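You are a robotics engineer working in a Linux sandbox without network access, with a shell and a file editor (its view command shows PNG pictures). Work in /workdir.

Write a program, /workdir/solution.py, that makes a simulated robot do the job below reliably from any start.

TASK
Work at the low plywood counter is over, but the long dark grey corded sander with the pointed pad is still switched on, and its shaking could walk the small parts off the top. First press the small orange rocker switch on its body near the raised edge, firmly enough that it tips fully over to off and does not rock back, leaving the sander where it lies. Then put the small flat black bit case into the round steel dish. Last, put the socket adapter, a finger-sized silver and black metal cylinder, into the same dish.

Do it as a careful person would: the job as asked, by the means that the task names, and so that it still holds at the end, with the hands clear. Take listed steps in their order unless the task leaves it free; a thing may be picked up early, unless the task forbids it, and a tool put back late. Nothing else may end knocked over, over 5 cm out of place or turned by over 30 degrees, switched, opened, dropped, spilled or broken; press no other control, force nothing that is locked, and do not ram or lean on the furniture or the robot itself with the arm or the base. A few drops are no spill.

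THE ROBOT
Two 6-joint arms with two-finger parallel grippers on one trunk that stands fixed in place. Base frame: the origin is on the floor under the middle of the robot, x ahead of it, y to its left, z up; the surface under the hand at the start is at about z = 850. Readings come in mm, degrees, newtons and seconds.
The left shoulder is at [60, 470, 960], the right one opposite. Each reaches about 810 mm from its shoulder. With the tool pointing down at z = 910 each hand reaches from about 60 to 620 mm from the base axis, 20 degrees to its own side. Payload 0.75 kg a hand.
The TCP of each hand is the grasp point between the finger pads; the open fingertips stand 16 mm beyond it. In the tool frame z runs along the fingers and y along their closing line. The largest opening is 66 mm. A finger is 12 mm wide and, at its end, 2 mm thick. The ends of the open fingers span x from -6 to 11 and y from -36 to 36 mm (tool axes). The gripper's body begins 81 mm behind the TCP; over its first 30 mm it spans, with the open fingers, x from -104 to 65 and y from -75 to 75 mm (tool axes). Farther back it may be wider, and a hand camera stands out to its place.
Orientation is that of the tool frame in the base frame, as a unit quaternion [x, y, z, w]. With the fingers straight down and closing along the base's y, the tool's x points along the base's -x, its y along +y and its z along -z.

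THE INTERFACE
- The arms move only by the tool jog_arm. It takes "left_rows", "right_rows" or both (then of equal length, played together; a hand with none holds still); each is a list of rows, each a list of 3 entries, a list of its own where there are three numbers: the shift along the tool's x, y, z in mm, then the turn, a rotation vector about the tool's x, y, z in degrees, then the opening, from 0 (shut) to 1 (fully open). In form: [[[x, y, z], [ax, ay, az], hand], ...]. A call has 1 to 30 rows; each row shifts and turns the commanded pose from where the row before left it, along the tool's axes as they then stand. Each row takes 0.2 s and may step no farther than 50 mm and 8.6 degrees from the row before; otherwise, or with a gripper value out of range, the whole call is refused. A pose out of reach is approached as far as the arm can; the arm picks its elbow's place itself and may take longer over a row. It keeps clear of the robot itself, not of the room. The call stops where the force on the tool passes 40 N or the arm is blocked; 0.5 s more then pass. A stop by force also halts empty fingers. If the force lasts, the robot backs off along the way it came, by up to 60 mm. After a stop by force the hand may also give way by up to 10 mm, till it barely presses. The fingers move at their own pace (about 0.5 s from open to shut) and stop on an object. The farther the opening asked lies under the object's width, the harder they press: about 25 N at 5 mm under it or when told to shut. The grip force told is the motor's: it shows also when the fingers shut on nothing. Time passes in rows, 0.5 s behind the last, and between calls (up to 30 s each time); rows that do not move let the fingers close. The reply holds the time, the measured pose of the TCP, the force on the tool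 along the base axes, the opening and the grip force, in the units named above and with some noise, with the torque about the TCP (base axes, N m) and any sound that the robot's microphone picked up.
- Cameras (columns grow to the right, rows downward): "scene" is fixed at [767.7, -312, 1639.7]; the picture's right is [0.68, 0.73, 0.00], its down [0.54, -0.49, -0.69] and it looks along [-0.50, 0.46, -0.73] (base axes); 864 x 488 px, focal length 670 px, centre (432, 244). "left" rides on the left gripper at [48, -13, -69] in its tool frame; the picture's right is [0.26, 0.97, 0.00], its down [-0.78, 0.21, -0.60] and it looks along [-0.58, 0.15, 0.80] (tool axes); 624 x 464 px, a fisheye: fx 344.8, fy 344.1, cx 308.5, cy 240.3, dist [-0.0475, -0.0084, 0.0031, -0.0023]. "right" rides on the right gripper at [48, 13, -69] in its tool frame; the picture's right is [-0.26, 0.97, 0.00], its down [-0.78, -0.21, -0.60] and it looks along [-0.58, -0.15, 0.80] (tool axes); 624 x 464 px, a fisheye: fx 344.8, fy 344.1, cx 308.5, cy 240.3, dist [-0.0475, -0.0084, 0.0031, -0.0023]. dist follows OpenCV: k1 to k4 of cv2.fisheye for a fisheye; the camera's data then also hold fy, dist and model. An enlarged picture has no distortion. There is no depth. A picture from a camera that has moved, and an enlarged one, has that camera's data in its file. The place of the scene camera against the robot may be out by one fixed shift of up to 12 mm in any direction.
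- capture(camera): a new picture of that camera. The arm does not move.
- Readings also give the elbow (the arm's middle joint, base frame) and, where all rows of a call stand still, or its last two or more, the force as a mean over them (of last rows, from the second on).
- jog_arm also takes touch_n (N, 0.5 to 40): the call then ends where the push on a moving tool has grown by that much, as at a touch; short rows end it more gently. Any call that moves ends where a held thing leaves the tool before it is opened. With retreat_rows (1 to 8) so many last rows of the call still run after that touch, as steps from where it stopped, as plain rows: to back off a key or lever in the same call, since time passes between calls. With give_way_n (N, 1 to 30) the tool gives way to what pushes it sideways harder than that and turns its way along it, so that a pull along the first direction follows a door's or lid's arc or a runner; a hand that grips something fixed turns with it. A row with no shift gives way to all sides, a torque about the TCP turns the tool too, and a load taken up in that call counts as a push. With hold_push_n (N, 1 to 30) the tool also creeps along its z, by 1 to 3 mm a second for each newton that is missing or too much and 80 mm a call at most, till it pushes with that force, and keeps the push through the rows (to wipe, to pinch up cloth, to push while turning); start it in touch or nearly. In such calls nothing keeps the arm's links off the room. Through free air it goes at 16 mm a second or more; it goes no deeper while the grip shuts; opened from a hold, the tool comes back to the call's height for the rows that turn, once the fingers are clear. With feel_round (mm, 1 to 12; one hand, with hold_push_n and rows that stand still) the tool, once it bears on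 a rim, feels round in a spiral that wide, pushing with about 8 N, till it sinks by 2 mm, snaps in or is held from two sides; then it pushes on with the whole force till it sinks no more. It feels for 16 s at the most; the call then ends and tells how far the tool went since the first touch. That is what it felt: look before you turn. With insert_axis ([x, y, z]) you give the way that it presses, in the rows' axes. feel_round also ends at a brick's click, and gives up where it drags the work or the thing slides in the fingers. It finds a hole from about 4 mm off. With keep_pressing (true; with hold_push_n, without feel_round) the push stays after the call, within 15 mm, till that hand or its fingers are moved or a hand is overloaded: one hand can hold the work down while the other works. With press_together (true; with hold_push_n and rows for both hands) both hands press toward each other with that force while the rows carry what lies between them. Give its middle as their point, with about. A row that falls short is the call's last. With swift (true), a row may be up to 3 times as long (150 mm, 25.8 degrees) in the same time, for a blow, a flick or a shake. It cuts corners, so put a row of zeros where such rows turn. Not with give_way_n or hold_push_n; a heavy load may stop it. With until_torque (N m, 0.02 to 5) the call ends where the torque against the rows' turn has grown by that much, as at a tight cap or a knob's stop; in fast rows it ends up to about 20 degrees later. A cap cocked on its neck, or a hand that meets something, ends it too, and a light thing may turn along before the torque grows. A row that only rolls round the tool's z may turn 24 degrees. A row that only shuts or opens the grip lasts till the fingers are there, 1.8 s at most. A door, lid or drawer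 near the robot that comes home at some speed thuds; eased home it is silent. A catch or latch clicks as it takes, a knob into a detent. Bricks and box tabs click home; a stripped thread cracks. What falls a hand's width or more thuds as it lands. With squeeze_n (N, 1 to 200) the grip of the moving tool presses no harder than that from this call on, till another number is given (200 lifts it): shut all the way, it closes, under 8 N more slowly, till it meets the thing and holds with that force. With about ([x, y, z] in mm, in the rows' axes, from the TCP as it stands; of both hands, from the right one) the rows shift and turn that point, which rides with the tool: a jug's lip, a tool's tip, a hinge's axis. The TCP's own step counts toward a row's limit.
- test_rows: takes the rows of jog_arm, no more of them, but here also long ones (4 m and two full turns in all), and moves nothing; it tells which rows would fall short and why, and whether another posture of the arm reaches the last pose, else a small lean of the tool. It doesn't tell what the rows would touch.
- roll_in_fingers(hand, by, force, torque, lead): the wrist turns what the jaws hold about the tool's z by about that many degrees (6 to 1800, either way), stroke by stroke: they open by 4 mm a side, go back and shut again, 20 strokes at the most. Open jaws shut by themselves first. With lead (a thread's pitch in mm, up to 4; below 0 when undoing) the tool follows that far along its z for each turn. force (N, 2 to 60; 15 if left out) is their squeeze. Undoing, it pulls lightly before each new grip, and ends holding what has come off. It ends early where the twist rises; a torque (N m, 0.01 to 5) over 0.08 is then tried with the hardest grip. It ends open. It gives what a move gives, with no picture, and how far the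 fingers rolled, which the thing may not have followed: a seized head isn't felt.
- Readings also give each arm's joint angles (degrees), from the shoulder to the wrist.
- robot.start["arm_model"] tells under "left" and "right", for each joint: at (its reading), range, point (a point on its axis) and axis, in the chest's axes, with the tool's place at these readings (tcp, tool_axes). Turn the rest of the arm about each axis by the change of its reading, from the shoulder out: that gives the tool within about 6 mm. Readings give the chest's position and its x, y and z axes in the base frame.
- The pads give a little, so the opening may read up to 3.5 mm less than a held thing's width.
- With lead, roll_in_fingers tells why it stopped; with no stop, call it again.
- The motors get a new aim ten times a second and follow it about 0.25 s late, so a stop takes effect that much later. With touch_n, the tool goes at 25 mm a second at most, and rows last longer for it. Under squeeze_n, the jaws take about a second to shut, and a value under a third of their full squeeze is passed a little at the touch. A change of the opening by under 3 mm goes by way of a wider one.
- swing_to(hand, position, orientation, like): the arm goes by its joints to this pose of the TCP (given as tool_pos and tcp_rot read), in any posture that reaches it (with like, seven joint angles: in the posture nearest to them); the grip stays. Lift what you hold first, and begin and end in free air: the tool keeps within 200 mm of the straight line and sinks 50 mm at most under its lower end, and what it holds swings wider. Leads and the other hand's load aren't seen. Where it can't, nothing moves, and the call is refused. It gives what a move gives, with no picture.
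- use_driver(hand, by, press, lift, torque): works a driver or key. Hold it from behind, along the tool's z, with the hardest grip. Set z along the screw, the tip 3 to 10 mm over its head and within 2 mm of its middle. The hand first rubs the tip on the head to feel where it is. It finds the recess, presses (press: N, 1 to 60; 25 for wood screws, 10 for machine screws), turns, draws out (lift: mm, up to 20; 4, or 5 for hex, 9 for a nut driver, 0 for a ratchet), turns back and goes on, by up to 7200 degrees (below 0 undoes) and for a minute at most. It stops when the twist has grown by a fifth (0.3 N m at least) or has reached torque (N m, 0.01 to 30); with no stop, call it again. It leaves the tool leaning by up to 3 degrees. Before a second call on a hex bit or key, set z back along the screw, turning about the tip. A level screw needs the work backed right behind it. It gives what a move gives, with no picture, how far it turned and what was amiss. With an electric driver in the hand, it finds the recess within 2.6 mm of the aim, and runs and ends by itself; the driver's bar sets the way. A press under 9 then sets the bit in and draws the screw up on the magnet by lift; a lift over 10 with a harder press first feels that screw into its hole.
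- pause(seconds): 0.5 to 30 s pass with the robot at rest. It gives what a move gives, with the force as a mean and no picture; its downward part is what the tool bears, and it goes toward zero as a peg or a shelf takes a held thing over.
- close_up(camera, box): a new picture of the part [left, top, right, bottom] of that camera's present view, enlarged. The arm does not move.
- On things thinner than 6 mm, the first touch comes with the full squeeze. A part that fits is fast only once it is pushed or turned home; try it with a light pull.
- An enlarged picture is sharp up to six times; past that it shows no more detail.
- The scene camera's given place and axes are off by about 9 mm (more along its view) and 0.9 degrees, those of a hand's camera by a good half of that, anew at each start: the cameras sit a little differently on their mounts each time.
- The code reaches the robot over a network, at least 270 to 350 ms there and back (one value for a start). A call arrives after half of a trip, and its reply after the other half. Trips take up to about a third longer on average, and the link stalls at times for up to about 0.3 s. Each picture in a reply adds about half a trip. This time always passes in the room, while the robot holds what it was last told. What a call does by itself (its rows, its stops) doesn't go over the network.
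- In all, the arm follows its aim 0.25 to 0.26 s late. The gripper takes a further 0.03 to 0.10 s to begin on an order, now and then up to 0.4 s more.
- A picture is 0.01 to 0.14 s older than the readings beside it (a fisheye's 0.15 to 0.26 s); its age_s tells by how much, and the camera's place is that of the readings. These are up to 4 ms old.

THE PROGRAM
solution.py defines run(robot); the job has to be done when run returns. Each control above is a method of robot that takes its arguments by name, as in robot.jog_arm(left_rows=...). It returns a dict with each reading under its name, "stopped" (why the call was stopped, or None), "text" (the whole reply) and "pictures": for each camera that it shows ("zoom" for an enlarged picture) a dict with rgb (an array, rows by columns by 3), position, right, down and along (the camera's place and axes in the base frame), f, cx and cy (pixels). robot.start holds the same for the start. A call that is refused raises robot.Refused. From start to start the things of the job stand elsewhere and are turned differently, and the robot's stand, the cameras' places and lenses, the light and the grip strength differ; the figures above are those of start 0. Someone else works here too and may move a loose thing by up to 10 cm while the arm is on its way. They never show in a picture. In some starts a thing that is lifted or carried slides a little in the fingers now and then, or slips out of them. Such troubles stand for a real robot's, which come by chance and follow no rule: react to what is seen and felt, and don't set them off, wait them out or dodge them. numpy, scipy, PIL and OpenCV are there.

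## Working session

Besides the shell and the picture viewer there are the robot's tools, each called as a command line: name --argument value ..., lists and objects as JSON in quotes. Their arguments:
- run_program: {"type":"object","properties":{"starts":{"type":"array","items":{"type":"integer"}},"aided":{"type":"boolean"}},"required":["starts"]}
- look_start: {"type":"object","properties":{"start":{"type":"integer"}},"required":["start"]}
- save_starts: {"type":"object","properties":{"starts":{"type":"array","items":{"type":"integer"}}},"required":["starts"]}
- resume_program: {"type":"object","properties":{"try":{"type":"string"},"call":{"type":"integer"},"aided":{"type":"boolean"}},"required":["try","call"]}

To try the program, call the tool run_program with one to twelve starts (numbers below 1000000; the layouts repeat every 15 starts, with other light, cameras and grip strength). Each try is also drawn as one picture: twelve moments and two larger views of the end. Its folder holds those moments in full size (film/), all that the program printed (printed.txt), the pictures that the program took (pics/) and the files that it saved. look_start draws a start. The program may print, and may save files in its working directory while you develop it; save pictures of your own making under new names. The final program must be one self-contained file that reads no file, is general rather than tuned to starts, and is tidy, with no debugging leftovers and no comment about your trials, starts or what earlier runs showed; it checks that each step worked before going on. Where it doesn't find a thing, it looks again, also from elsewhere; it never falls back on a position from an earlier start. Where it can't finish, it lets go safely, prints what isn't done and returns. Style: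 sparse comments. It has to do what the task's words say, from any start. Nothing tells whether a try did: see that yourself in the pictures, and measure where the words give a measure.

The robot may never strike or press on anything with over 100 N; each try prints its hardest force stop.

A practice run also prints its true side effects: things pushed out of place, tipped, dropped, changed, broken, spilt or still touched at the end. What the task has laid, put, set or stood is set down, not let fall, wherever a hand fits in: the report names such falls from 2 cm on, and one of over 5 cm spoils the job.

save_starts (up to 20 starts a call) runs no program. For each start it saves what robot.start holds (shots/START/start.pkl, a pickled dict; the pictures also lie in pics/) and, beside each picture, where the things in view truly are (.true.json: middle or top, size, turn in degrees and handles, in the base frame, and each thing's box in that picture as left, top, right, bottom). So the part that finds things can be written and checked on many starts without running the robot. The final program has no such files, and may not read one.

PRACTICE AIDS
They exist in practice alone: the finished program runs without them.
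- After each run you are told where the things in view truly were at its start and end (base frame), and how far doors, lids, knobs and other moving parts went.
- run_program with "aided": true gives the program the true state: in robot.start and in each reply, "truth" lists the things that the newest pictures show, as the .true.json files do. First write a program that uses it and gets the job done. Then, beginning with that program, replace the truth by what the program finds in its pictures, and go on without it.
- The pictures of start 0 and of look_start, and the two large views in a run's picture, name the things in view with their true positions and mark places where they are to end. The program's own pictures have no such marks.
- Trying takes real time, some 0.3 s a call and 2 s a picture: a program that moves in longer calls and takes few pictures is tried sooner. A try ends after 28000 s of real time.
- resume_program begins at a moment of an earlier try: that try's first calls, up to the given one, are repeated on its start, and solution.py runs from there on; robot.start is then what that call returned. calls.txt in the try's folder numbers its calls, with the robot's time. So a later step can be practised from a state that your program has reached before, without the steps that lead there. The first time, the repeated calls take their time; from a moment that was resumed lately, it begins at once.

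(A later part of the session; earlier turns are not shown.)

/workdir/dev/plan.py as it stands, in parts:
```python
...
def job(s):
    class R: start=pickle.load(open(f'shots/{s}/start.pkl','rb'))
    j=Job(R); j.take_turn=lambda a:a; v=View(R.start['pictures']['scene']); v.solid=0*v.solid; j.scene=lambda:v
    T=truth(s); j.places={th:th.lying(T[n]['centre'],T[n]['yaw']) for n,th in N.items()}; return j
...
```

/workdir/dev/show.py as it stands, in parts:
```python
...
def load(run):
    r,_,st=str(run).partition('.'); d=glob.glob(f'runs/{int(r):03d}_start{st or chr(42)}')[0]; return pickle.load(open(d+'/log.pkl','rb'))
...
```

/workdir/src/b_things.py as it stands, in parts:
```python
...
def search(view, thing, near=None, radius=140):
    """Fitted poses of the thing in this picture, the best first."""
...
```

```bash
cd /workdir && cat src/a_vision.py src/b_things.py; cat dev/rec.py
```

```text
"""Switch the sander off, then lay the bit case and the socket adapter in the steel dish.

The scene camera gives rough places. The last centimetres are steered by the hand cameras,
by fitting each thing's outline relative to the fingertips. Units: mm, degrees, newtons.
"""
from dataclasses import dataclass
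from functools import cached_property
from itertools import product

import cv2
import numpy as np
from numpy.linalg import norm
from scipy.ndimage import gaussian_filter1d
from scipy.spatial.transform import Rotation

TABLE = 850.0
EX, EY, UP = np.eye(3)


# ---------------------------------------------------------------- geometry

def turn(vector):
    return Rotation.from_rotvec(vector, degrees=True).as_matrix()


def turn_of(matrix):
    return Rotation.from_matrix(matrix).as_rotvec(degrees=True)


def heading(v):
    return np.degrees(np.arctan2(v[1], v[0]))


def unit(v):
    return v / norm(v, axis=-1, keepdims=True)


def ramp(x, low, high):
    return np.clip((x - low) / (high - low), 0, 1)


def swing(a, b):
    """The least turn that takes the direction a to b."""
    axis = np.cross(a, b)
    return axis / (norm(axis) + 1e-12) * np.degrees(np.arctan2(norm(axis), a @ b))


def wrap(angle, period=360):
    return (angle + period / 2) % period - period / 2


def block(size, chamfer):
    half = np.array(size) / 2
    return np.array([sign * (half - chamfer * (1 - axis))
                     for sign in np.array(list(product((-1, 1), repeat=3))) for axis in np.eye(3)])


def rod(sides, *rings, phase=0.0):
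    """Corners of a faceted body along x; rings are (x, radius)."""
    a = 2 * np.pi * (np.arange(sides) + phase) / sides
    return np.vstack([np.c_[np.full(sides, x), r * np.cos(a), r * np.sin(a)] for x, r in rings])


# ---------------------------------------------------------------- pictures

class View:
    """A picture with its camera. hidden marks the pixels that tell nothing."""

    def __init__(self, picture):
        self.picture = picture
        self.rgb = np.asarray(picture["rgb"])
        u, _, vt = np.linalg.svd(np.array([picture[k] for k in ("right", "down", "along")]).T)
        self.axes = u @ vt
        self.eye = np.array(picture["position"], float)
        self.f = picture["f"]
        self.fisheye = picture.get("model") == "fisheye"
        self.hidden = np.zeros(self.rgb.shape[:2], np.float32)
        if self.fisheye:
            v, u = np.indices(self.hidden.shape)
            self.hidden[np.hypot(u - picture["cx"], v - picture["cy"]) > 0.96 * self.f] = 1

    def project(self, points):
        c = (np.asarray(points, float) - self.eye) @ self.axes
        if self.fisheye:
            r = np.hypot(c[..., 0], c[..., 1]) + 1e-9
            a = np.minimum(np.arctan2(r, c[..., 2]), 1.45)
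            scale = a * np.polyval([*self.picture["dist"][::-1], 1], a * a) / r
        else:
            scale = 1 / np.maximum(c[..., 2], 1.0)
        focal = [self.f, self.picture.get("fy", self.f)]
        return c[..., :2] * scale[..., None] * focal + [self.picture["cx"] - 0.5,
                                                         self.picture["cy"] - 0.5]

    def cast(self, points, level):
        """Where the lines of sight through the points meet that height."""
        ray = points - self.eye
        return self.eye + ray * (level - self.eye[2]) / ray[..., 2:]

    def sample(self, image, pixels, outside=0.0):
        grid = np.clip(pixels, -9999, 9999).astype(np.float32)
        got = cv2.remap(image, grid if grid.ndim == 3 else grid[None], None, cv2.INTER_LINEAR,
                        borderMode=cv2.BORDER_CONSTANT, borderValue=outside)
        return got if grid.ndim == 3 else got[0]

    def hide(self, parts, margin=5):
        mask = np.zeros(self.hidden.shape, np.uint8)
        for part in parts:
            edge = self.project(outline([part], self.eye, 4.0)[0])
            cv2.fillPoly(mask, [np.clip(edge, -9999, 9999).round().astype(np.int32)], 1)
        self.hidden[cv2.dilate(mask, np.ones((2 * margin + 1,) * 2, np.uint8)) > 0] = 1

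    @cached_property
    def colour(self):
        """Log brightness, warmth and green tint."""
        log = np.log(cv2.GaussianBlur(self.rgb.astype(np.float32), (0, 0), 0.7) + 12)
        red, green, blue = cv2.split(log)
        return np.dstack([log.mean(2), red - blue, green - (red + blue) / 2])

    @cached_property
    def off_wood(self):
        """The colour less that of the plywood nearby."""
        grid = np.mgrid[220:680:4, -340:460:5, TABLE:TABLE + 1].reshape(3, -1).T
        pixels = self.project(grid)
        pixels = pixels[self.sample(self.hidden, pixels, 1.0) == 0]
        seen = self.sample(self.colour, pixels) if len(pixels) > 50 else self.colour.reshape(-1, 3)
        seen = seen[seen[:, 0] >= np.percentile(seen[:, 0], 85) - 0.4]
        seen = seen[seen[:, 1] >= np.percentile(seen[:, 1], 75) - 0.1]
        off = self.colour - np.median(seen, 0)
        wood = (off[..., 0] > -0.55) & (abs(off[..., 1]) < 0.11) & (abs(off[..., 2]) < 0.05)
        wood = wood * (1 - self.hidden)
        near = cv2.blur(cv2.blur(np.dstack([off * wood[..., None], wood]), (51, 51)), (51, 51))
        return off - near[..., :3] / (near[..., 3:] + 0.1)

    @cached_property
    def solid(self):
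        """0 on the plywood and its shadows, 1 on other things."""
        light, warmth, _ = cv2.split(self.off_wood)
        return np.minimum(ramp(-warmth, 0.03, 0.16) + ramp(warmth, 0.3, 0.5)
                          + ramp(-light, 0.5, 0.95), 1)

    @cached_property
    def orange(self):
        return ramp(self.off_wood[..., 1] / 2 - self.off_wood[..., 2], 0.1, 0.45)

    @cached_property
    def chrome(self):
        light, warmth, green = cv2.split(self.off_wood)
        return np.maximum(ramp(green - warmth / 4, 0.07, 0.11), (light > 0) & (warmth < -0.12))

    @cached_property
    def charcoal(self):
        light, warmth, _ = cv2.split(self.off_wood)
        return (1 - self.chrome) * ((light < -0.2) & (warmth < -0.1) & (warmth > -0.62))


# ---------------------------------------------------------------- outline fitting

@dataclass
class Pose:
    pos: np.ndarray
    rot: np.ndarray
    match: float = 0.0      # share of the visible outline that lies on an edge in the picture
    shown: float = 0.0      # share of the outline that is visible

    def place(self, parts):
        return [part @ self.rot.T + self.pos for part in parts]

    def __matmul__(self, other):
        return Pose(self.pos + self.rot @ other.pos, self.rot @ other.rot)

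    def __add__(self, shift):
        return Pose(self.pos + shift, self.rot)

    @property
    def inverse(self):
        return Pose(-self.pos @ self.rot, self.rot.T)

    @property
    def flat(self):
        return Pose(self.pos, turn(UP * self.yaw), self.match, self.shown)

    @property
    def yaw(self):
        return heading(self.rot[:, 0])


def outline(parts, eye, step):
    """Points on the joint silhouette of convex parts, and the outward direction at each."""
    ahead = unit(unit(np.vstack(parts) - eye).mean(0))
    side = unit(np.cross(ahead, np.eye(3)[np.argmin(abs(ahead))]))
    frame = np.array([side, np.cross(ahead, side), ahead]).T
    points, normals, cones = [], [], []
    for part in parts:
        c = (part - eye) @ frame
        flat = 1000 * c[:, :2] / np.maximum(c[:, 2:], 1.0)
        a = part[cv2.convexHull(flat.astype(np.float32), returnPoints=False)[:, 0]]
        b = np.roll(a, -1, 0)
        out = unit(np.cross(b - eye, a - eye) + 1e-12)
        run = np.r_[0, np.cumsum(norm(b - a, axis=1))]
        at = np.arange(step / 2, run[-1], step)
        i = np.searchsorted(run, at) - 1
        points.append(a[i] + (b - a)[i] * ((at - run[i]) / np.diff(run)[i])[:, None])
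        normals.append(out[i])
        cones.append(out)
    owner = np.concatenate([np.full(len(p), k) for k, p in enumerate(points)])
    points, normals = np.vstack(points), np.vstack(normals)
    keep = np.ones(len(points), bool)
    for k, cone in enumerate(cones):
        keep &= (owner == k) | (((points - eye) @ cone.T).max(1) > 0.3)
    return points[keep], normals[keep]


def find_edges(view, inside, points, normals, reach):
    """For each outline point: how far out the picture's edge lies, how clear, and if visible."""
    pixel = np.median(norm(points - view.eye, axis=1)) / view.f
    step = max(0.7 * pixel, reach / 25)
    n = int(np.ceil(reach / step)) + 8
    s = np.arange(-n, n + 1) * step
    pixels = view.project(points[:, None] + normals[:, None] * s[:, None])
    hidden = view.sample(view.hidden, pixels, 1.0)
    drop = -gaussian_filter1d(view.sample(inside, pixels), 3.0, axis=1, order=1) * 7.5
    colour = view.sample(view.colour, pixels)
    colour[..., 0] = np.exp(colour[..., 0] - np.percentile(colour[..., 0], 90))
    sharp = norm(gaussian_filter1d(colour, 1.2, axis=1, order=1) * [2, 1.5, 1.5], axis=2)
    clear = np.clip(drop, 0, 1) * (gaussian_filter1d(hidden, 2.0, axis=1) < 0.1)
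    strength = np.minimum(clear, 0.4) * sharp
    score = strength * np.exp(-0.5 * (s / (reach + step)) ** 2)
    score[:, :7] = score[:, -7:] = 0
    rows, best = np.arange(len(points)), np.clip(score.argmax(1), 1, 2 * n - 1)
    a, b, c = (strength[rows, best + k] for k in (-1, 0, 1))
    between = np.clip((c - a) / (2 * np.maximum(2 * b - a - c, 1e-6)), -1, 1)
    weight = np.clip((clear[rows, best] - 0.1) / 0.3, 0, 1)
    return s[best] + between * step, weight, hidden[:, n - 3:n + 4].max(1) == 0


def fit(view, parts, guess, reaches, shift_sd, turn_sd, inside=None, use=None):
    """Move the parts from the guessed pose till their outline lies on the picture's edges.

    shift_sd and turn_sd say how far the guess may be out; use picks outline points to go by.
    """
    inside = view.solid if inside is None else inside
    prior = 1 / np.r_[np.broadcast_to(shift_sd, 3), np.radians(np.broadcast_to(turn_sd, 3))]
    pose = Pose(np.array(guess.pos, float), guess.rot)
    step = np.ptp(np.vstack(parts), axis=0).max() / 60
    for reach in reaches:
        points, normals = outline(pose.place(parts), view.eye, step)
        if use:
            keep = use((points - pose.pos) @ pose.rot)
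            points, normals = points[keep], normals[keep]
        if len(points) < 10:
            return Pose(guess.pos, guess.rot)
        offset, weight, visible = find_edges(view, inside, points, normals, reach)
        slope = np.c_[normals, np.cross(points - pose.pos, normals)]
        back = np.r_[guess.pos - pose.pos, np.radians(turn_of(guess.rot @ pose.rot.T))]
        change = np.zeros(6)
        for spread in (1.0, 0.5, 0.3, 0.2, 0.2):
            w = np.sqrt(weight) / (1 + ((offset - slope @ change) / (spread * reach)) ** 2) / reach
            change = np.linalg.lstsq(np.r_[slope * w[:, None], np.diag(prior)],
                                     np.r_[offset * w, back * prior], rcond=None)[0]
        on_edge = (abs(offset - slope @ change) < reach / 2) & (weight > 0.3) & visible
        pose = Pose(pose.pos + change[:3], turn(np.degrees(change[3:])) @ pose.rot,
                    on_edge.sum() / max(visible.sum(), 10), visible.mean())
    return pose


# ---------------------------------------------------------------- the things

@dataclass(eq=False)
class Thing:
    name: str
    parts: list             # convex shapes about its middle, x along its length
    length: float
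    width: float
    height: float
    alike: int              # it looks the same after this turn
    colours: list           # (colour, from x, to x, least share)
    telling: float = 0.9    # share of its outline that has to be in view to be sure of it

    def lying(self, xy, yaw=0.0):
        return Pose(np.array([xy[0], xy[1], TABLE + self.height / 2]), turn(UP * yaw))

    def distance(self, pose, points):
        """From the thing's footprint to the points, seen from above."""
        local = abs((points - pose.pos) @ pose.flat.rot)
        along = np.maximum(local[..., 0] - (self.length - self.width) / 2, 0)
        return np.hypot(along, local[..., 1]) - self.width / 2


CASE = Thing("bit case", [block((89.8, 39.3, 15), 3.2)], 90, 40, 16, 180,
             [("charcoal", -38, 38, 0.95)])
ADAPTER = Thing("socket adapter",
                [rod(16, (-37.5, 10), (-36, 11), (0.5, 11), (2.5, 9)),
                 rod(16, (2.5, 8.6), (36, 8.6), (37.5, 7.2))], 75, 22, 22, 360,
                [("charcoal", 8, 33, 0.45), ("chrome", -33, -4, 0.25)])
DISH = Thing("dish", [rod(48, (21, 75))[:, ::-1]], 150, 150, 42, 1,
             [("solid", -50, 50, 0.8)], 0.35)
SANDER = Thing("sander",
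               [rod(16, (-150, 24.5), (-145, 28.5), (-78, 34), (0, 31.5)),
                rod(16, (0, 31), (48, 35), (89, 27.5), (94, 22.5)),
                rod(16, (90, 21), (114, 21)),
                np.array([[x, y, z] for x, y in ((150, 0), (77, 35), (77, -35))
                          for z in (-32.0, -25.0)])], 300, 70, 67, 360,
               [("charcoal", -130, 80, 0.65)], 0.5)
DISH_FLOOR = 14.0

ROCKER_PIVOT = np.array([-5.0, 22.0, 8.5])
ROCKER_ON, ROCKER_OFF = 41.0, 11.0
ROCKER_EDGE = np.array([0.0, 19.5, 4.4])


def rocker(angle):
    return [(block((12.8, 30, 8.8), 3.0) + 7 * EY) @ turn(EX * angle).T]


def rocker_edge(pivot, angle):
    return pivot.pos + pivot.rot @ turn(EX * angle) @ ROCKER_EDGE


def slab(*levels):
    return np.array([[x, y, z] for z, xs, ys in levels for x in xs for y in ys], float)


FINGER = slab((16, (8.6, -1.3), (-0.1, 1.6)), (-34, (18.7, -19), (4.7, 23.1)))
KNUCKLE = slab((-34, (18.7, -19), (4.7, 23.1)), (-42, (27, -22), (5, 29)),
               (-62, (27, -30), (6, 31)), (-80, (20, -30), (4, 31)))
TIP = np.array([3.65, 0.0, 16.0])


def fingers(opening, pieces=(FINGER,)):
    return [(piece + EY * opening / 2) * [1, side, 1] for side in (1, -1) for piece in pieces]


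def likeness(view, thing, pose):
    """0 to 1: how well the picture bears out the thing at this pose."""
    coloured = 1.0
    for colour, start, end, share in thing.colours:
        spots = np.mgrid[start:end:15j, -0.3:0.3:5j, 2:3].reshape(3, -1).T * [1, thing.width, 1]
        pixels = view.project(pose.place([spots])[0])
        visible = view.sample(view.hidden, pixels, 1.0) == 0
        right = view.sample(getattr(view, colour), pixels) > 0.5
        coloured *= min(1.0, right[visible].sum() / max(visible.sum(), 10) / share) ** 2
    if norm(pose.pos - view.eye) < 420:     # from near, the outline tells more than the colours
        coloured = 0.65 + 0.35 * coloured
    return pose.match * min(1.0, pose.shown / thing.telling) * coloured


def candidates(view, thing, low, high, count):
    """The likeliest poses on the counter between two corners, by matching the silhouette."""
    cell = max(2.5, thing.length / 50)
    middle = (np.array(low) + high) / 2
    level = np.vstack(thing.lying(middle).place(thing.parts))[:, 2].mean()
    grid = np.moveaxis(np.mgrid[low[0]:high[0]:cell, low[1]:high[1]:cell], 0, 2)
    pixels = view.project(np.dstack([grid, np.full(grid.shape[:2], level)]))
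    plan = view.sample((2 * view.solid - 1) * (1 - view.hidden), pixels)
    half = int((thing.length / 2 + 45) / cell)
    yaws = np.arange(0, thing.alike, 6 if thing.length > 200 else 12)
    scores = []
    for yaw in yaws:
        shape = np.zeros((2 * half + 1,) * 2, np.uint8)
        for part in thing.lying(middle, yaw).place(thing.parts):
            flat = view.cast(part, level)[:, :2] - middle
            corners = np.clip(flat[:, ::-1] / cell + half, -999, 999).round().astype(np.int32)
            cv2.fillConvexPoly(shape, cv2.convexHull(corners), 1)
        gap = cv2.distanceTransform(1 - shape, cv2.DIST_L2, 3)
        core, ring = cv2.erode(shape, np.ones((3, 3), np.uint8)), (gap > 1) & (gap < 5)
        kernel = (core / max(core.sum(), 1) - ring / max(ring.sum(), 1)).astype(np.float32)
        scores.append(cv2.filter2D(plan, -1, kernel, borderType=cv2.BORDER_CONSTANT))
    best, which = np.max(scores, 0), np.argmax(scores, 0)
    found = []
    while len(found) < count and best.max() > 0.6:
        at = np.unravel_index(best.argmax(), best.shape)
        found.append(thing.lying(grid[at], yaws[which[at]]))
        best[norm(grid - grid[at], axis=2) < thing.length / 2] = 0
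    return found


def refine(view, thing, guess, either_end=False):
    """Fit the thing from a rough pose; the result's match is its likeness."""
    fine = max(1.5, 2 * norm(guess.pos - view.eye) / view.f, thing.length / 100)
    reaches = np.geomspace(max(0.3 * min(thing.width, 60), 8), fine, 7)
    tilt = 7 if view.fisheye else 1
    poses = []
    for flip in (0, 180) if either_end and thing.alike == 360 else (0,):
        start = Pose(guess.pos, guess.rot @ turn(UP * flip))
        pose = fit(view, thing.parts, start, [*reaches, fine], 20, (tilt, tilt, 20))
        pose.match = likeness(view, thing, pose) * (abs(pose.pos[2] - guess.pos[2]) < 45)
        poses.append(pose)
    return max(poses, key=lambda p: p.match)


def search(view, thing, near=None, radius=140):
    """Fitted poses of the thing in this picture, the best first."""
    if near is None:
        low, high = (120, -480), (720, 560)
    else:
        low, high = (near[:2] + sign * (radius + thing.length / 2) for sign in (-1, 1))
    poses = [refine(view, thing, guess, True) for guess in candidates(view, thing, low, high, 4)]
    return sorted(poses, key=lambda p: -p.match)


def search_dish(view, thing, dish):
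    """The thing's likeliest pose in the dish. Steel takes any colour, so only edges count."""
    level = dish.pos + UP * (DISH_FLOOR + (thing.height - DISH.height) / 2)
    grid = np.moveaxis(np.mgrid[-85:86, -85:86, 0:1][..., 0], 0, 2)
    radius = norm(grid, axis=2)
    pixels = view.project(grid + level)
    plan = view.sample(view.colour, pixels)
    slope = sum(unit_step * cv2.Sobel(plan, -1, *order, scale=1 / 8)
                for unit_step, order in ((1, (0, 1)), (1j, (1, 0))))
    edges = (slope ** 2).sum(2)
    grain = np.median(abs(edges)[radius < 55])
    clear = cv2.dilate(view.sample(view.hidden, pixels, 1.0), np.ones((3, 3))) == 0
    edges = clear * edges / (abs(edges) + 3 * grain + 5e-5)
    edges = [cv2.GaussianBlur(part.astype(np.float32), (0, 0), 1.0)
             for part in (edges.real, edges.imag)]
    best = Pose(level, np.eye(3))
    for yaw in range(0, thing.alike, 4):
        pose = Pose(level, turn(UP * yaw))
        points, normals = outline(pose.place(thing.parts), view.eye, 1.5)
        flat = view.cast(points, level[2]) - level
        cells = np.clip(flat[:, :2].round().astype(int) + 65, 0, 130)
        facing = unit(normals[:, :2]) @ [1, 1j]
        sides = []
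        for side in (flat @ pose.rot[:, 1] > 0, flat @ pose.rot[:, 1] < 0):
            kernel = np.zeros((131, 131), np.complex64)
            np.add.at(kernel, tuple(cells[side].T), facing[side] ** 2 / side.sum())
            sides.append(sum(cv2.filter2D(part, -1, weights, borderType=cv2.BORDER_CONSTANT)
                             for part, weights in zip(edges, (kernel.real, kernel.imag))))
        score = np.minimum(*sides)
        for end in (-0.5, 0.5):
            score[norm(grid + end * thing.length * pose.rot[:, 0], axis=2) > 66] = 0
        if score.max() > best.match:
            best = Pose(level + grid.reshape(-1, 3)[score.argmax()], pose.rot, score.max())
    return best


import pickle
np.set_printoptions(precision=1,suppress=True,linewidth=200)
class Rec:
    def __init__(s,robot):
        s.r=robot; s.start=robot.start; s.Refused=robot.Refused; s.log=[('start',{},robot.start)]; s.T={}; s.up(robot.start); s.f=open('trace.txt','w'); s.notes=[]
    def up(s,o):
        for t in o.get('truth') or []: s.T[t['name']]=t
    def __getattr__(s,n):
        f=getattr(s.r,n)
        def g(**k):
            o=f(**k); s.log.append((n,k,o)); old=dict(s.T); s.up(o)
            for m in('bit case','socket adapter','steel parts dish','detail sander'):
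                key=lambda t:t and (t['centre'],t['yaw'],t['tilt'])
                if key(old.get(m))!=key(s.T.get(m)): s.say('   TRUE',m,*key(s.T[m]))
            if o.get('heard') or o.get('stopped'): s.say('   EVENT',o.get('heard'),o.get('stopped'))
            return o
        return g
    def save(s): pickle.dump((s.log,s.notes),open('log.pkl','wb')); s.f.close()
    def say(s,*a): print(len(s.log)-1,*[round(float(x),2) if isinstance(x,(float,np.floating)) else x for x in a],file=s.f,flush=True)
def note(*a,view=None,parts=None,**more):
    REC.say('#',*a)
    if view is not None: REC.notes.append(dict(i=len(REC.log)-1,a=[x for x in a if isinstance(x,(str,float,np.floating))],pic=view.picture,eye=view.eye,axes=view.axes,hidden=np.packbits(view.hidden>0),parts=parts,**{k:(v.pos,v.rot) if isinstance(v,Pose) else v for k,v in more.items()}))
_move=Arm.move
def move(s,goal,step=20.):
    try: _move(s,goal,step)
    finally:
        o=s.robot.log[-1][2]; ex=[l for l in o['text'].split('\n') if not l.startswith(('t:','left_','right_','chest','left joints','right joints','heard'))]
        s.robot.say(s.side[0],'tip',goal.pos+goal.rot@TIP,'e',s.tool.pos-goal.pos,'lead',s.lead[[1,2]],'F',np.array(s.force).round(),'w',s.width,ex or '')
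Arm.move=move
_run=globals().get('run') or (lambda r:Job(r).do())
def run(robot):
    global REC
    REC=Rec(robot)
    try: _run(REC)
    except Exception as e:
        import traceback; REC.say('CRASH',traceback.format_exc()); raise SystemExit(repr(e))
    finally: REC.save()
```

```bash
cd /workdir && grep -E '^# (sight|spot|costs|relay|hold|SETBACK|tilt)|EVENT' runs/013_start25/trace.txt | dev/f | head -60; echo; grep -E '^# (sight|spot|costs|relay|hold|SETBACK|tilt|held)|EVENT' runs/012_start10/trace.txt | dev/f | head -40; python3 dev/plan.py
```

```text
20 EVENT click None

19 EVENT click None
0  lD c28 p25 a0 w556/406; || lD c15 p15 a0 w543/458; ||
1  rR c0 p0 a0 w539/513; lD c0 p0 a0 w475/396; || lD c12 p10 a0 w551/407; ||
2  lD c53 p25 a0 w580/382; || lD c22 p20 a0 w551/428; ||
3  rR c0 p0 a0 w486/513; lD c0 p0 a0 w475/444; || rD c42 p25 a0 w278/574; ||
4  rD c28 p25 a0 w534/555; || rD c32 p25 a0 w378/564; ||
5  rD c9 p5 a0 w550/550; || rD c16 p15 a0 w219/549; ||
6  lD c15 p15 a0 w543/282; || lD c0 p0 a0 w423/332; ||
7  rR c15 p15 a0 w546/462; lD c0 p0 a0 w475/412; || lD c8 p0 a0 w564/456; ||
8  rD c34 p25 a0 w567/505; || rD c13 p10 a0 w370/554; ||
9  rD c24 p20 a0 w498/558; || rD c26 p25 a0 w300/548; ||
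10  rD c197 p40 a-28 w577/568; || lD c20 p15 a0 w559/397; ||
11  rD c1 p0 a0 w477/542; || rD c16 p10 a0 w381/562; ||
12  rD c25 p25 a0 w380/547; || rD c25 p20 a0 w301/559; ||
13  rR c0 p0 a0 w474/513; lD c0 p0 a0 w475/391; || rR c0 p0 a0 w412/521; lD c0 p0 a0 w468/422; ||
14  rD c44 p25 a0 w437/573; || rD c34 p25 a0 w461/566; ||<string>:899: RuntimeWarning: overflow encountered in multiply
```

```bash
cd /workdir && grep -E ' # (sight|spot|costs|relay|hold|SETBACK|tilt)|EVENT' runs/013_start25/trace.txt | dev/f | head -50; echo; grep -E ' # (sight|spot|costs|relay|hold|SETBACK|tilt|held)|EVENT|TRUE' runs/012_start10/trace.txt | dev/f | head -50; ls runs/013_start25 shots/10/pics
```

```text
3 # spot sander [506.3 282.3 883.5] -90.22 0.75
3 # spot dish [314.6 206.8 871. ] -2.58 0.61
3 # spot bit case [536.6 60. 858. ] 101.28 1.0
3 # spot socket adapter [322.7 -31.6 861. ] -9.23 0.73
5 # sight sander [500.8 262.2 882. ] -92.09 0.87 0.85 [ 1.5 1.7 -0. ]
11 # tilt left [-0.1 0.3 0.1] [521.5 272.6 891.4]
20 EVENT click None
25 # costs inf left
27 # relay [290. 390. 850.] 80.0 267.21
27 # relay costs inf left
29 # sight bit case [527.2 39. 856.8] 100.1 0.98 0.89 [-0.2 -0.1 0. ]
29 # SETBACK the left hand can't get at the bit case
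29 # costs inf left
31 # relay [290. 390. 850.] 80.0 267.21
31 # relay costs inf left
33 # sight bit case [527.3 38.8 857. ] 100.1 0.99 1.0 [-0.3 -0.1 0. ]
33 # SETBACK the left hand can't get at the bit case
33 # costs inf left
35 # relay [290. 390. 850.] 80.0 267.21
35 # relay costs inf left
38 # sight bit case [527.7 38.8 856.9] 100.13 0.99 1.0 [-0.3 0.1 0. ]
38 # SETBACK the left hand can't get at the bit case
38 # costs inf left
40 # relay [290. 390. 850.] 80.0 267.21
40 # relay costs inf left
43 # sight bit case [527.5 38.8 857. ] 100.16 1.0 1.0 [-0.3 -0. 0. ]
43 # SETBACK the left hand can't get at the bit case
43 # costs inf left
45 # relay [290. 390. 850.] 80.0 267.21
45 # relay costs inf left
48 # sight bit case [527.7 38.7 856.6] 100.01 0.99 1.0 [-0.1 0.4 0. ]
48 # SETBACK the left hand can't get at the bit case
48 # costs inf left
50 # relay [290. 390. 850.] 80.0 267.21
50 # relay costs inf left
53 # sight bit case [528. 38.7 856.9] 100.09 1.0 1.0 [-0.3 0.2 0. ]
53 # SETBACK the left hand can't get at the bit case
53 # costs inf left
55 # relay [290. 390. 850.] 80.0 267.21
55 # relay costs inf left
58 # sight bit case [527.8 38.3 856.4] 99.98 1.0 1.0 [-0. -0.1 0. ]
58 # SETBACK the left hand can't get at the bit case
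58 # costs inf left
60 # relay [290. 390. 850.] 80.0 267.21
60 # relay costs inf left
62 # sight bit case [527.9 38.3 856.8] 100.12 1.0 1.0 [-0.3 -0.1 0. ]
62 # SETBACK the left hand can't get at the bit case

3 # spot sander [499.9 262.3 883.5] -91.02 0.73
3 # spot dish [306.5 183.4 871. ] -1.57 0.64
3 # spot bit case [526.5 35.6 858. ] 100.61 1.0
3 # spot socket adapter [310.3 -56.3 861. ] -10.87 0.73
5 # sight sander [501. 262.7 881.9] -91.43 0.87 0.77 [ 0.7 0.8 -0. ]
10 # tilt left [0.1 0.6 0.1] [520.6 272.9 892.3]
19 EVENT click None
24 # costs 190.24 right
26 # relay [280. 390. 850.] 80.0 258.65
26 # relay costs inf left
29 # sight dish [304.6 186.1 867.4] -0.98 0.87 0.83 [ 1.6 3.5 -0. ]
29 # tilt right [ 3.8 -0.2 0. ] [298.1 189.1 868.6]
32 # sight bit case [522.3 42.6 854.3] 103.5 1.0 1.0 [-0.3 0.3 0. ]
32 # hold right 40.0 62.0
34 # sight bit case [524.1 41.6 854.4] 103.62 0.99 1.0 [-0.5 0.4 0. ]
34 # tilt right [ 2.9 -0.5 -1. ] [525.6 41. 854.3]
36 # sight bit case [525.8 40.7 853.9] 102.37 1.0 1.0 [ 0. 1.1 -0. ]
37 # spot socket adapter [310.7 -56.1 861. ] -11.65 0.86
37 # spot dish [306.6 183.5 871. ] -1.88 0.66
43 TRUE bit case [529.0, 44.0, 858.0] 78.0 0
44 TRUE bit case [529.0, 43.0, 922.0] 78.0 4
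45 TRUE bit case [529.0, 43.0, 923.0] 78.0 4
45 # held [-4.4 1. 18.3] [-5.9 0.7 20.9] [ 1. 0. 14.4] 0.67 0.62 [-0.2 -1. 4.3]
46 TRUE bit case [528.0, 43.0, 951.0] 78.0 5
47 TRUE bit case [290.0, 187.0, 956.0] 74.0 1
48 TRUE bit case [286.0, 188.0, 952.0] 74.0 0
49 TRUE bit case [286.0, 187.0, 950.0] 74.0 0
49 # sight dish [301.8 190. 868. ] -2.05 0.79 0.46 [ 0.2 1. -0. ]
50 TRUE bit case [291.0, 187.0, 944.0] 74.0 1
51 TRUE bit case [292.0, 189.0, 937.0] 74.0 0
52 TRUE bit case [291.0, 188.0, 925.0] 74.0 0
53 TRUE bit case [292.0, 188.0, 920.0] 74.0 0
54 TRUE bit case [292.0, 188.0, 914.0] 74.0 0
55 TRUE bit case [291.0, 190.0, 911.0] 73.0 0
56 TRUE bit case [291.0, 190.0, 905.0] 73.0 0
57 TRUE bit case [290.0, 187.0, 896.0] 73.0 1
58 TRUE bit case [292.0, 187.0, 888.0] 73.0 1
59 TRUE bit case [293.0, 190.0, 885.0] 73.0 1
60 TRUE bit case [292.0, 190.0, 878.0] 73.0 0
61 TRUE bit case [292.0, 188.0, 873.0] 73.0 0
62 TRUE bit case [292.0, 188.0, 872.0] 73.0 0
63 TRUE bit case [293.0, 189.0, 872.0] 73.0 0
64 TRUE bit case [293.0, 191.0, 872.0] 73.0 0
65 TRUE bit case [294.0, 190.0, 872.0] 72.0 0
65 TRUE steel parts dish [305.0, 184.0, 871.0] 74.0 0
69 # sight dish [304.3 189.7 867.4] -0.17 0.84 0.88 [-0.5 1.1 0. ]
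69 # tilt right [ 3.8 0.3 -1. ] [302.1 188.7 865.9]
69 # spot bit case [336.9 276.1 858. ] 155.8 0.19
69 # spot bit case [368.2 249.9 858. ] 126.69 0.15
69 # spot bit case [328.9 154.5 858. ] 15.31 0.1
runs/013_start25:
calls.txt
film
film.png
log.pkl
pics
printed.txt
solution.py
trace.txt

shots/10/pics:
000_left.json
000_left.png
000_left.true.json
000_right.json
000_right.png
000_right.true.json
000_scene.json
000_scene.png
000_scene.true.json
```

View /workdir/shots/10/pics/000_scene.png

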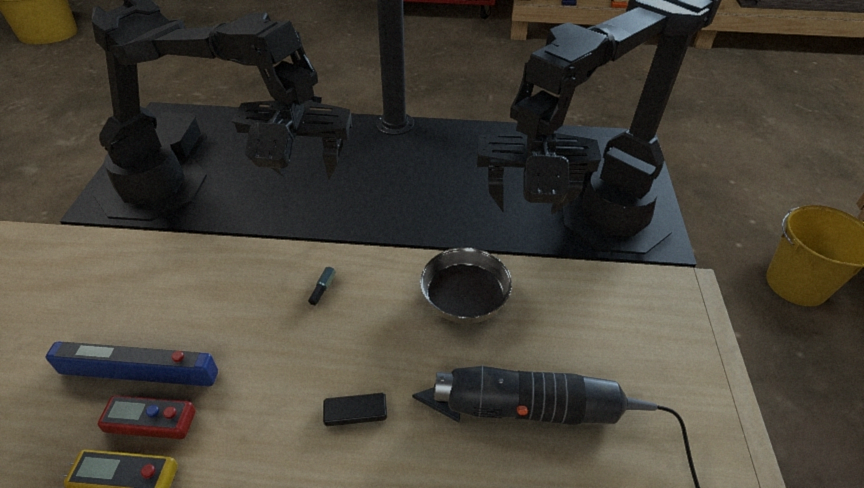

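```bash
cd /workdir && python3 - <<'E'
import sys; sys.path.insert(0,'dev')
from plan import *
np.set_printoptions(precision=1,suppress=True,linewidth=200)
for s in range(15):
    j=job(s); print(s,*[f"{t.name[:4]} {p.pos[:2]} {p.yaw:.0f};" for t,p in j.places.items()])
import pickle
st=pickle.load(open('shots/10/start.pkl','rb'))
for k in st['arm_model']['left']['joints'] if 'joints' in st['arm_model']['left'] else [st['arm_model']['left']]: print(k)
E
```

```text
0 sand [500. 215.] -90; dish [344. 142.] 107; bit  [383. -48.] 164; sock [214. -97.] -98;
1 sand [500. 215.] -90; dish [275. 150.] 172; bit  [ 438. -104.] 165; sock [285. -63.] -90;
2 sand [500. 265.] -90; dish [337. 171.] -40; bit  [546.  58.] -180; sock [406. -20.] -15;
3 sand [500. 265.] -90; dish [334. 129.] 91; bit  [ 432. -183.] -140; sock [ 279. -204.] 24;
4 sand [500. 215.] -90; dish [350.  92.] -155; bit  [ 552. -104.] -138; sock [ 320. -158.] -75;
5 sand [500. 165.] -90; dish [276.  43.] -56; bit  [440. -68.] 24; sock [ 219. -298.] -118;
6 sand [500. 265.] -90; dish [300. 329.] 121; bit  [452.  36.] 127; sock [268. 115.] -15;
7 sand [550. 215.] -90; dish [356. 193.] -27; bit  [ 528. -136.] 175; sock [277. -40.] -149;
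8 sand [500. 165.] -90; dish [306.  57.] 63; bit  [526. -60.] -96; sock [ 346. -235.] -24;
9 sand [500. 215.] -90; dish [348.  75.] 78; bit  [ 503. -132.] 26; sock [ 304. -228.] -97;
10 sand [500. 265.] -90; dish [304. 185.] 75; bit  [529.  38.] 102; sock [312. -57.] -13;
11 sand [500. 165.] -90; dish [341. -11.] 45; bit  [ 427. -191.] 33; sock [ 380. -282.] -48;
12 sand [500. 215.] -90; dish [331.  93.] -160; bit  [ 401. -176.] 21; sock [ 248. -189.] 98;
13 sand [500. 265.] -90; dish [277. 158.] 152; bit  [ 384. -147.] -147; sock [ 297. -165.] -99;
14 sand [550. 165.] -90; dish [372. 101.] -160; bit  [ 400. -208.] 135; sock [456. -93.] 39;
{'at': [37.97, -3.6, 0.0, 88.85, 0.02, 95.4, 37.87], 'range': [[-175.0, 175.0], [-104.0, 70.0], [0.0, 0.0], [2.0, 178.0], [-175.0, 175.0], [-105.0, 126.0], [-175.0, 175.0]], 'point': [[60.0, 470.0, -48.0], [60.0, 470.0, 0.0], [60.0, 470.0, 0.0], [92.0, 445.0, 303.1], [249.1, 322.4, 319.7], [327.7, 261.1, 328.0], [326.7, 261.8, 223.2]], 'axis': [[0.0, 0.0, -1.0], [0.6152, 0.7884, 0.0], [0.0, 0.0, 0.0], [0.6152, 0.7884, 0.0], [-0.7856, 0.6131, -0.0828], [0.6152, 0.7883, -0.0003], [0.0091, -0.0068, 0.9999]], 'slides': [False, False, False, False, False, False, False], 'tcp': [325.9, 262.4, 128.2], 'tool_axes': [[-1.0, 0.001, 0.0083], [0.001, 1.0, 0.0067], [-0.0083, 0.0068, -0.9999]]}
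```

```bash
cd /workdir && cat > dev/moves.py <<'E'
import glob,re,sys,ast,numpy as np
for d in sorted(glob.glob('runs/*/trace.txt')):
    if int(d[5:8])<int(sys.argv[1]): continue
    last={}; w=66; heldsince={}
    for l in open(d):
        m=re.search(r' w ([\d.]+)',l)
        if m and ' tip ' in l:
            w=float(m[1])
            for k,lo,hi in (('bit case',34,41),('socket adapter',15,23)):
                if lo<w<hi: heldsince[k]=True
        m=re.match(r'(\d+) +TRUE (.*) (\[.*\]) (\S+) (\S+)',l)
        if m:
            p=np.array(ast.literal_eval(m[3])); k=m[2]
            if k in last and np.linalg.norm(p-last[k][0])>20 and not heldsince.get(k) and abs(p[2]-last[k][0][2])<3: print(d[5:-10],m[1],k,last[k][0][:2],last[k][1],'->',p[:2],m[4],round(np.linalg.norm(p-last[k][0])))
            last[k]=(p,m[4]); 
            if p[2]<865: heldsince[k]=False
E
python3 dev/moves.py 7; for s in 16 19 22; do echo == $s; grep -E 'SETBACK|EVENT|# (costs|relay|hold)' runs/013_start$s/trace.txt | dev/f; done
```

```text
007_start0 64 socket adapter [ 248. -134.] -79.0 -> [ 263. -156.] -74.0 27
013_start1 29 bit case [472. -58.] 175.0 -> [485. -39.] 177.0 23
== 16
18 EVENT click None
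24 # costs 28.76 right
29 # hold right 30.0 -90.0
58 # costs 20.25 left
63 # hold left 10.0 90.0
65 # SETBACK the socket adapter has moved
66 # costs 25.59 left
70 # hold left 20.0 90.0
== 19
17 EVENT click None
22 # costs 31.96 right
27 # hold right 25.0 90.0
62 # costs 32.22 right
65 # hold right 25.0 -90.0
78 EVENT None stopped in row 7 (right hand): the held thing left the tool; the commanded pose is now the measured one
78 # SETBACK the right arm was stopped in row 7 (right hand): the held thing left the tool; the commanded pose is now the measured one
80 # costs 40.37 left
86 # hold left 25.0 90.0
== 22
18 EVENT click None
23 # costs 101.78 right
25 # relay [370. 0. 850.] 79.91 573.67
25 # relay costs 14.79 right
27 # hold right 10.0 90.0
56 # costs 14.73 left
61 # hold left 0.0 90.0
96 # costs 56.04 left
98 # relay [320. -20. 850.] 80.0 565.51
98 # relay costs 0.0 right
100 # hold right 0.0 -90.0
128 # costs 5.25 left
134 # hold left 0.0 90.0
```

```bash
cd /workdir && for t in follow inside held borne; do echo == $t; grep -E "# $t" runs/013_*/trace.txt | sed 's/runs.013_start//; s/.trace.txt//' | dev/f; done
```

```text
== follow
1:84 # follow [274.4 152.3 870.3] [-1.7 0.7 -1.2] 0.75 0.36
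1:122 # follow [274.5 148.5 868.1] [-2. -2.7 -3.5] 0.46 0.34
15:47 # follow [339.9 142. 867.4] [-4. -0.5 -1.4] 0.92 0.49
15:84 # follow [341.5 140.9 869.1] [-6.1 2.1 -3.4] 0.81 0.48
16:46 # follow [284.5 145.8 874.2] [ 7.3 -2. 4.8] 0.84 0.48
16:86 # follow [273.5 150.3 869.1] [-0.3 -3.5 0.4] 0.44 0.5
17:47 # follow [334.3 171. 868.9] [-3. -2. -0.6] 0.92 0.46
17:88 # follow [334.8 168.3 869.7] [-2.7 -3.8 -1.2] 0.89 0.4
18:76 # follow [331.9 129. 871.2] [-3. -0.6 1.3] 1.0 0.43
18:112 # follow [330.6 137. 871.8] [ 4.8 -1.3 -1.3] 0.91 0.43
19:46 # follow [348.5 96.2 872.2] [ 3.2 -1.5 1.3] 0.88 0.47
19:103 # follow [350.2 88.1 869.6] [4.3 0.5 1.4] 0.91 0.48
20:43 # follow [279.5 38.5 868.8] [-0.5 -4.9 10.1] 0.81 0.42
20:76 # follow [279.9 38.5 868.6] [ 1.2 -0. -0.2] 0.69 0.38
21:43 # follow [299.7 329.4 871.5] [-1.3 -7.9 0.7] 0.99 0.44
21:75 # follow [301.3 328.8 871.1] [ 0.8 -8.8 -0.2] 0.67 0.46
22:83 # follow [355.8 194.3 871. ] [ 0.1 -0.4 -0.1] 0.96 0.45
22:153 # follow [355.1 194.1 871.5] [ 0.5 -0.8 1.2] 0.74 0.43
23:51 # follow [301. 63.5 872. ] [-0.1 1.6 1.3] 0.99 0.44
23:86 # follow [301. 65.6 873.3] [-0.9 3.1 3.3] 0.91 0.43
28:84 # follow [279.9 160.1 867.8] [ 1.6 -2.6 1. ] 0.75 0.45
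28:152 # follow [279.3 163. 870.3] [ 1.5 -0.3 3.7] 0.6 0.38
== inside
1:97 # inside bit case [-14. 5. 1.] 72.0 0.49
1:98 # inside bit case [-14. 6. 1.] 72.0 0.48
1:137 # inside bit case [-13. 6. 1.] 72.0 0.5
1:137 # inside socket adapter [34. -7. 4.] -104.0 0.56
15:60 # inside bit case [-14. 5. 1.] 68.0 0.44
15:61 # inside bit case [-14. 5. 1.] 72.0 0.41
15:99 # inside bit case [-20. 6. 1.] 72.0 0.41
15:99 # inside socket adapter [32. -7. 4.] -104.0 0.57
16:58 # inside bit case [-12. 5. 1.] 72.0 0.7
16:61 # inside bit case [-11. 6. 1.] 72.0 0.55
16:68 # inside bit case [-11. 5. 1.] 72.0 0.52
16:100 # inside bit case [-14. 6. 1.] 76.0 0.52
16:100 # inside socket adapter [30. -9. 4.] -108.0 0.55
17:64 # inside bit case [-13. 3. 1.] 68.0 0.5
17:65 # inside bit case [-13. 4. 1.] 68.0 0.51
17:103 # inside bit case [-15. 4. 1.] 72.0 0.41
17:103 # inside socket adapter [ 33. -14. 4.] -112.0 0.6
18:89 # inside bit case [-11. 4. 1.] 64.0 0.52
18:93 # inside bit case [-11. 5. 1.] 60.0 0.68
18:127 # inside bit case [-19. 11. 1.] 52.0 0.49
18:127 # inside socket adapter [ 22. -15. 4.] 60.0 0.68
19:62 # inside bit case [-13. 8. 1.] 64.0 0.63
19:63 # inside bit case [-13. 8. 1.] 64.0 0.64
19:84 # inside bit case [-11. 9. 1.] 60.0 0.6
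19:118 # inside bit case [-12. 8. 1.] 60.0 0.57
19:118 # inside socket adapter [ 27. -12. 4.] -120.0 0.56
20:55 # inside bit case [-14. 6. 1.] 64.0 0.56
20:56 # inside bit case [-14. 6. 1.] 64.0 0.57
20:91 # inside bit case [-14. 6. 1.] 64.0 0.52
20:91 # inside socket adapter [ 34. -14. 4.] -116.0 0.65
21:56 # inside bit case [-12. -3. 1.] 104.0 0.53
21:57 # inside bit case [-12. -3. 1.] 104.0 0.53
21:88 # inside bit case [-16. -3. 1.] 104.0 0.43
21:88 # inside socket adapter [31. 10. 4.] -76.0 0.54
22:96 # inside bit case [-10. 4. 1.] 68.0 0.46
22:132 # inside bit case [-10. 4. 1.] 68.0 0.46
22:167 # inside bit case [-19. 6. 1.] 68.0 0.42
22:167 # inside socket adapter [ 30. -11. 4.] 72.0 0.39
23:64 # inside bit case [-11. 10. 1.] 64.0 0.62
23:65 # inside bit case [-11. 10. 1.] 64.0 0.61
23:100 # inside bit case [-12. 8. 1.] 68.0 0.58
23:100 # inside socket adapter [ 26. -12. 4.] 64.0 0.6
28:97 # inside bit case [-11. 3. 1.] 72.0 0.59
28:132 # inside bit case [-11. 4. 1.] 72.0 0.62
28:165 # inside bit case [-14. 4. 1.] 72.0 0.58
28:165 # inside socket adapter [29. -8. 4.] -108.0 0.6
== held
1:47 # held [ 2.9 -0.6 9.5] [ 0.9 -1. 13.1] [ 2.4 0. 12.5] 0.86 0.78 [-1.2 0.4 -0.1]
1:81 # held [4.1 0.1 8.7] [ 2.5 0.5 11.7] [ 4.2 0. 11.7] 0.78 0.7 [ 1.4 -0.1 0.1]
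1:118 # held [-3.5 -0.4 6.6] [-7.2 0.2 12.3] [-5. 0. 12.] 0.64 0.76 [-0.9 -0.2 -0. ]
15:44 # held [ 1. 0. 10.8] [-0.2 0.4 12.8] [ 1. 0. 12.2] 0.82 0.74 [0.1 0.1 0.7]
15:80 # held [-5.8 -0. 11.2] [-8.1 0.5 14.5] [-6. 0. 13.9] 0.59 0.68 [-0.7 -0.2 -0.1]
16:42 # held [ 1. -0.4 11.8] [-1.1 -1.1 15.5] [ 2.2 0. 13.6] 0.72 0.71 [ 0.3 1.6 -0.2]
16:84 # held [-6.8 1.9 15.1] [-7.1 2. 15.4] [-6. 0. 15.] 0.49 0.7 [ 0.8 -0.4 0.6]
17:42 # held [ 1.2 0.4 13.5] [ 0.6 0.6 14.7] [ 1.6 0. 14.1] 0.7 0.78 [-0.6 0.8 0.3]
17:84 # held [-5.2 0.4 11.9] [-7.4 0.9 15.6] [-4.1 0. 14.3] 0.48 0.73 [-0.1 -0.5 -0.3]
18:41 # held [4.1 0. 7.2] [ 2.6 -0.5 10. ] [ 3.5 0. 10. ] 0.87 0.78 [-1.7 -0.5 0. ]
18:74 # held [3.6 0.1 6.7] [2.4 0.3 8.6] [2.4 0. 8.6] 0.87 0.79 [0.5 0.4 0.3]
18:108 # held [-6.5 -0.2 11.7] [-9.2 -1. 15.8] [-6.9 0. 14.8] 0.65 0.7 [ 0.8 -1.5 -0.3]
19:41 # held [ 1.7 0.3 13. ] [ 0.8 -0.1 14.5] [ 2. 0. 14.] 0.79 0.71 [-0.5 -0.5 -0.4]
19:101 # held [-5.8 0.9 14.4] [-7.5 1.3 17. ] [-5.3 0. 15.6] 0.62 0.68 [-1. -0.1 -0.4]
20:41 # held [ 5.2 -0.2 8.7] [ 3.3 -0.7 12.4] [ 5.3 0. 12.1] 0.84 0.77 [-0.5 0.4 0. ]
20:72 # held [9.7 0.1 9.7] [10.2 0.2 8.6] [10.3 0. 8.5] 0.67 0.65 [-1.8 0.5 1.2]
21:40 # held [ 1.8 -0.1 9.8] [-0.4 0.2 13.4] [ 1.5 0. 12.9] 0.88 0.79 [-0.5 0.6 -0.2]
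21:73 # held [-3.5 -0.2 7.1] [-5.6 0.1 10.1] [-4.7 0. 10.1] 0.79 0.77 [-0.8 -3.8 -0.7]
22:41 # held [ 2.7 -0.3 8.1] [ 1. -0.6 11.2] [ 2.6 0. 11. ] 0.87 0.78 [-0.7 0.8 0.2]
22:78 # held [ 4.4 -0.4 8.5] [ 2.7 0.1 11.3] [ 3.3 0. 11.3] 0.87 0.78 [ 0.1 -0.3 0.2]
22:114 # held [10.1 -0.5 9.9] [ 9.8 -0.6 10.5] [10.7 0. 10.5] 0.63 0.66 [-1.4 3.5 -0.4]
22:151 # held [-5.5 2.1 8. ] [-6.2 2.3 8.9] [-5.2 0. 8.9] 0.63 0.77 [-3.1 -1.9 -1.4]
23:47 # held [ 2.3 -0.2 9.1] [ 0.2 -0.6 12.6] [ 2.3 0. 12.3] 0.81 0.79 [-0.3 0.6 0.2]
23:82 # held [-4.8 0.9 9.7] [-7.2 0.5 13.1] [-5.5 0. 12.8] 0.67 0.7 [ 0. -0.2 0.4]
28:39 # held [4.7 0.1 7.4] [ 3.4 -0.3 9.9] [3.2 0. 9.9] 0.85 0.76 [-0.3 -0.1 -0.3]
28:81 # held [3. 0.1 9.4] [ 1.7 0.4 11.7] [ 2.8 0. 11.5] 0.87 0.78 [ 0.6 -0.5 -0.2]
28:115 # held [11.8 -0.1 8. ] [11. -0.5 9.9] [11.5 0. 9.9] 0.73 0.66 [-1.9 0.4 0.2]
28:149 # held [-3.9 0.9 9.7] [-3.9 0.9 9.7] [-4.9 0. 9.7] 0.72 0.77 [-0.1 -0. -0.5]
== borne
1:60 # borne [0.8 1.1 8.3]
1:93 # borne [ 0.8 -0.2 -1. ]
1:133 # borne [ 0.6 0.2 -1.6]
15:56 # borne [ 0.4 -1.1 8.3]
15:95 # borne [ 1.2 -0.5 -4.5]
16:54 # borne [0.8 2.1 5. ]
16:96 # borne [ 0.6 -0.6 -1. ]
17:60 # borne [ 0.6 -1.8 1. ]
17:99 # borne [ 0.5 -0.7 -3.8]
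18:53 # borne [-0.2 0.6 -1.8]
18:85 # borne [ 0.6 -1. -0.2]
18:123 # borne [ 0. 1.3 -2.3]
19:57 # borne [ 0.6 2.4 -0.7]
19:114 # borne [ 0.3 -1.5 -2.6]
20:51 # borne [ 0.7 1.4 -0.9]
20:87 # borne [1.4 2.7 1. ]
21:52 # borne [ 1.2 -0.5 -1.9]
21:84 # borne [ 0.4 0.5 -3.9]
22:54 # borne [0.8 1.1 1. ]
22:92 # borne [ 1.6 -1.1 -1.5]
22:126 # borne [ 1.1 0.7 -0.8]
22:163 # borne [ 0.5 0.3 -4.5]
23:60 # borne [ 1.7 0.4 -1. ]
23:96 # borne [ 0.7 1.5 -5. ]
28:51 # borne [0.6 1.4 5.7]
28:93 # borne [ 0.8 -1.4 -0.6]
28:127 # borne [ 0.9 0.5 -0.6]
28:161 # borne [ 0.4 -0.5 1.8]
```

```bash
cd /workdir && awk '$1>=72 && $1<=92' runs/013_start19/trace.txt | dev/f; for s in 1 16; do echo == $s; grep -E 'TRUE' runs/013_start$s/trace.txt | head -4 | dev/f; done; grep 'TRUE socket' runs/013_start16/trace.txt | head -3
```

```text
72 r tip [ 318. -143.3 879. ] e [ 0.8 -1. -0.7] F [4. 3. 4.] w 47.9 
73 r tip [ 318. -143.3 872.2] e [-0.1 -0.6 0.8] F [2. 2. 7.] w 47.9 
74 r tip [ 318. -143.3 866.6] e [0.2 0.9 0.6] F [2. 1. 6.] w 47.9 
75 r tip [ 318. -143.3 860.6] e [-0.2 -0. -0.7] F [2. 3. 6.] w 47.9 
76 r tip [ 318. -143.3 854. ] e [-0.1 -0.1 0.1] F [2. 2. 6.] w 47.9 
77 TRUE socket adapter [321.0, -158.0, 861.0] -75.0 1
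78 TRUE socket adapter [316.0, -150.0, 860.0] -76.0 22
78 EVENT None stopped in row 7 (right hand): the held thing left the tool; the commanded pose is now the measured one
78 r tip [ 318. -143.2 920.6] e [ 1.9 0.7 -0.8] F [6. 3. 6.] w 0.0 ['stopped in row 7 (right hand): the held thing left the tool; the c
78 # SETBACK the right arm was stopped in row 7 (right hand): the held thing left the tool; the commanded pose is now the measured one
80 r tip [ 319.4 -142.1 959. ] e [-0.2 -0.8 -2.7] F [-0. 1. -9.] w 8.1 
80 # costs 40.37 left
82 r tip [ 296.4 -517. 1044. ] e [-3.5 1.4 -0.1] F [ 1. 0. -9.] w 66.1 
83 l tip [ 315.5 137.5 1000.9] e [ 1.5 1.4 -5.2] F [-11. 14. -6.] w 65.8 
84 # mount left [-0.2 -2.7 -0.6] 0.56
84 # sight dish [345.9 85.7 868.8] 2.04 0.77 0.86 [ 0.8 0. -0. ]
84 # tilt left [0.1 4.5 0.8] [345.9 87.6 868.1]
84 # mount left [-0.2 -2.7 -0.6] 0.56
84 # inside bit case [-11. 9. 1.] 60.0 0.6
85 l tip [300.4 -70.9 966.1] e [ 1.4 2.4 -1.3] F [-9. 20. -3.] w 65.8 
86 # mount left [ 0.3 -2.6 -0.6] 0.86
86 # sight socket adapter [ 313. -160.6 855.1] -77.35 0.99 1.0 [ 0.8 -0.2 0. ]
86 # hold left 25.0 90.0
87 l tip [ 305.4 -126.7 894.1] e [ 0.8 -1.9 -0.3] F [-10. 22. -0.] w 65.8 
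88 # mount left [ 0.2 -2.9 -0.8] 0.89
88 # sight socket adapter [ 312.6 -159.4 862.9] -77.36 0.94 1.0 [-0.5 -0.6 0. ]
88 # tilt left [-0.8 2.3 0.7] [ 312.6 -161.3 864.3]
89 l tip [ 309.8 -150. 885.3] e [-0.6 0.4 -1.2] F [-12. 29. -2.] w 65.8 
90 # mount left [ 0.2 -2.6 -0.4] 0.91
90 # sight socket adapter [ 312.6 -160.1 864.6] -77.62 0.9 1.0 [ 1.7 0.4 -0. ]
91 # spot dish [346.4 102.7 871. ] -1.11 0.87
== 1
28 TRUE bit case [472.0, -58.0, 858.0] 175.0 0
29 TRUE bit case [485.0, -39.0, 858.0] 177.0 0
44 TRUE bit case [485.0, -41.0, 858.0] 177.0 0
45 TRUE bit case [484.0, -42.0, 916.0] 176.0 1
== 16
40 TRUE bit case [438.0, -104.0, 858.0] 166.0 0
41 TRUE bit case [436.0, -106.0, 922.0] 165.0 0
43 TRUE bit case [437.0, -105.0, 929.0] 165.0 0
44 TRUE bit case [281.0, 124.0, 918.0] -120.0 7
64    TRUE socket adapter [244.0, -107.0, 860.0] -113.0 22
81    TRUE socket adapter [243.0, -107.0, 860.0] -113.0 23
82    TRUE socket adapter [245.0, -105.0, 919.0] -113.0 23
```

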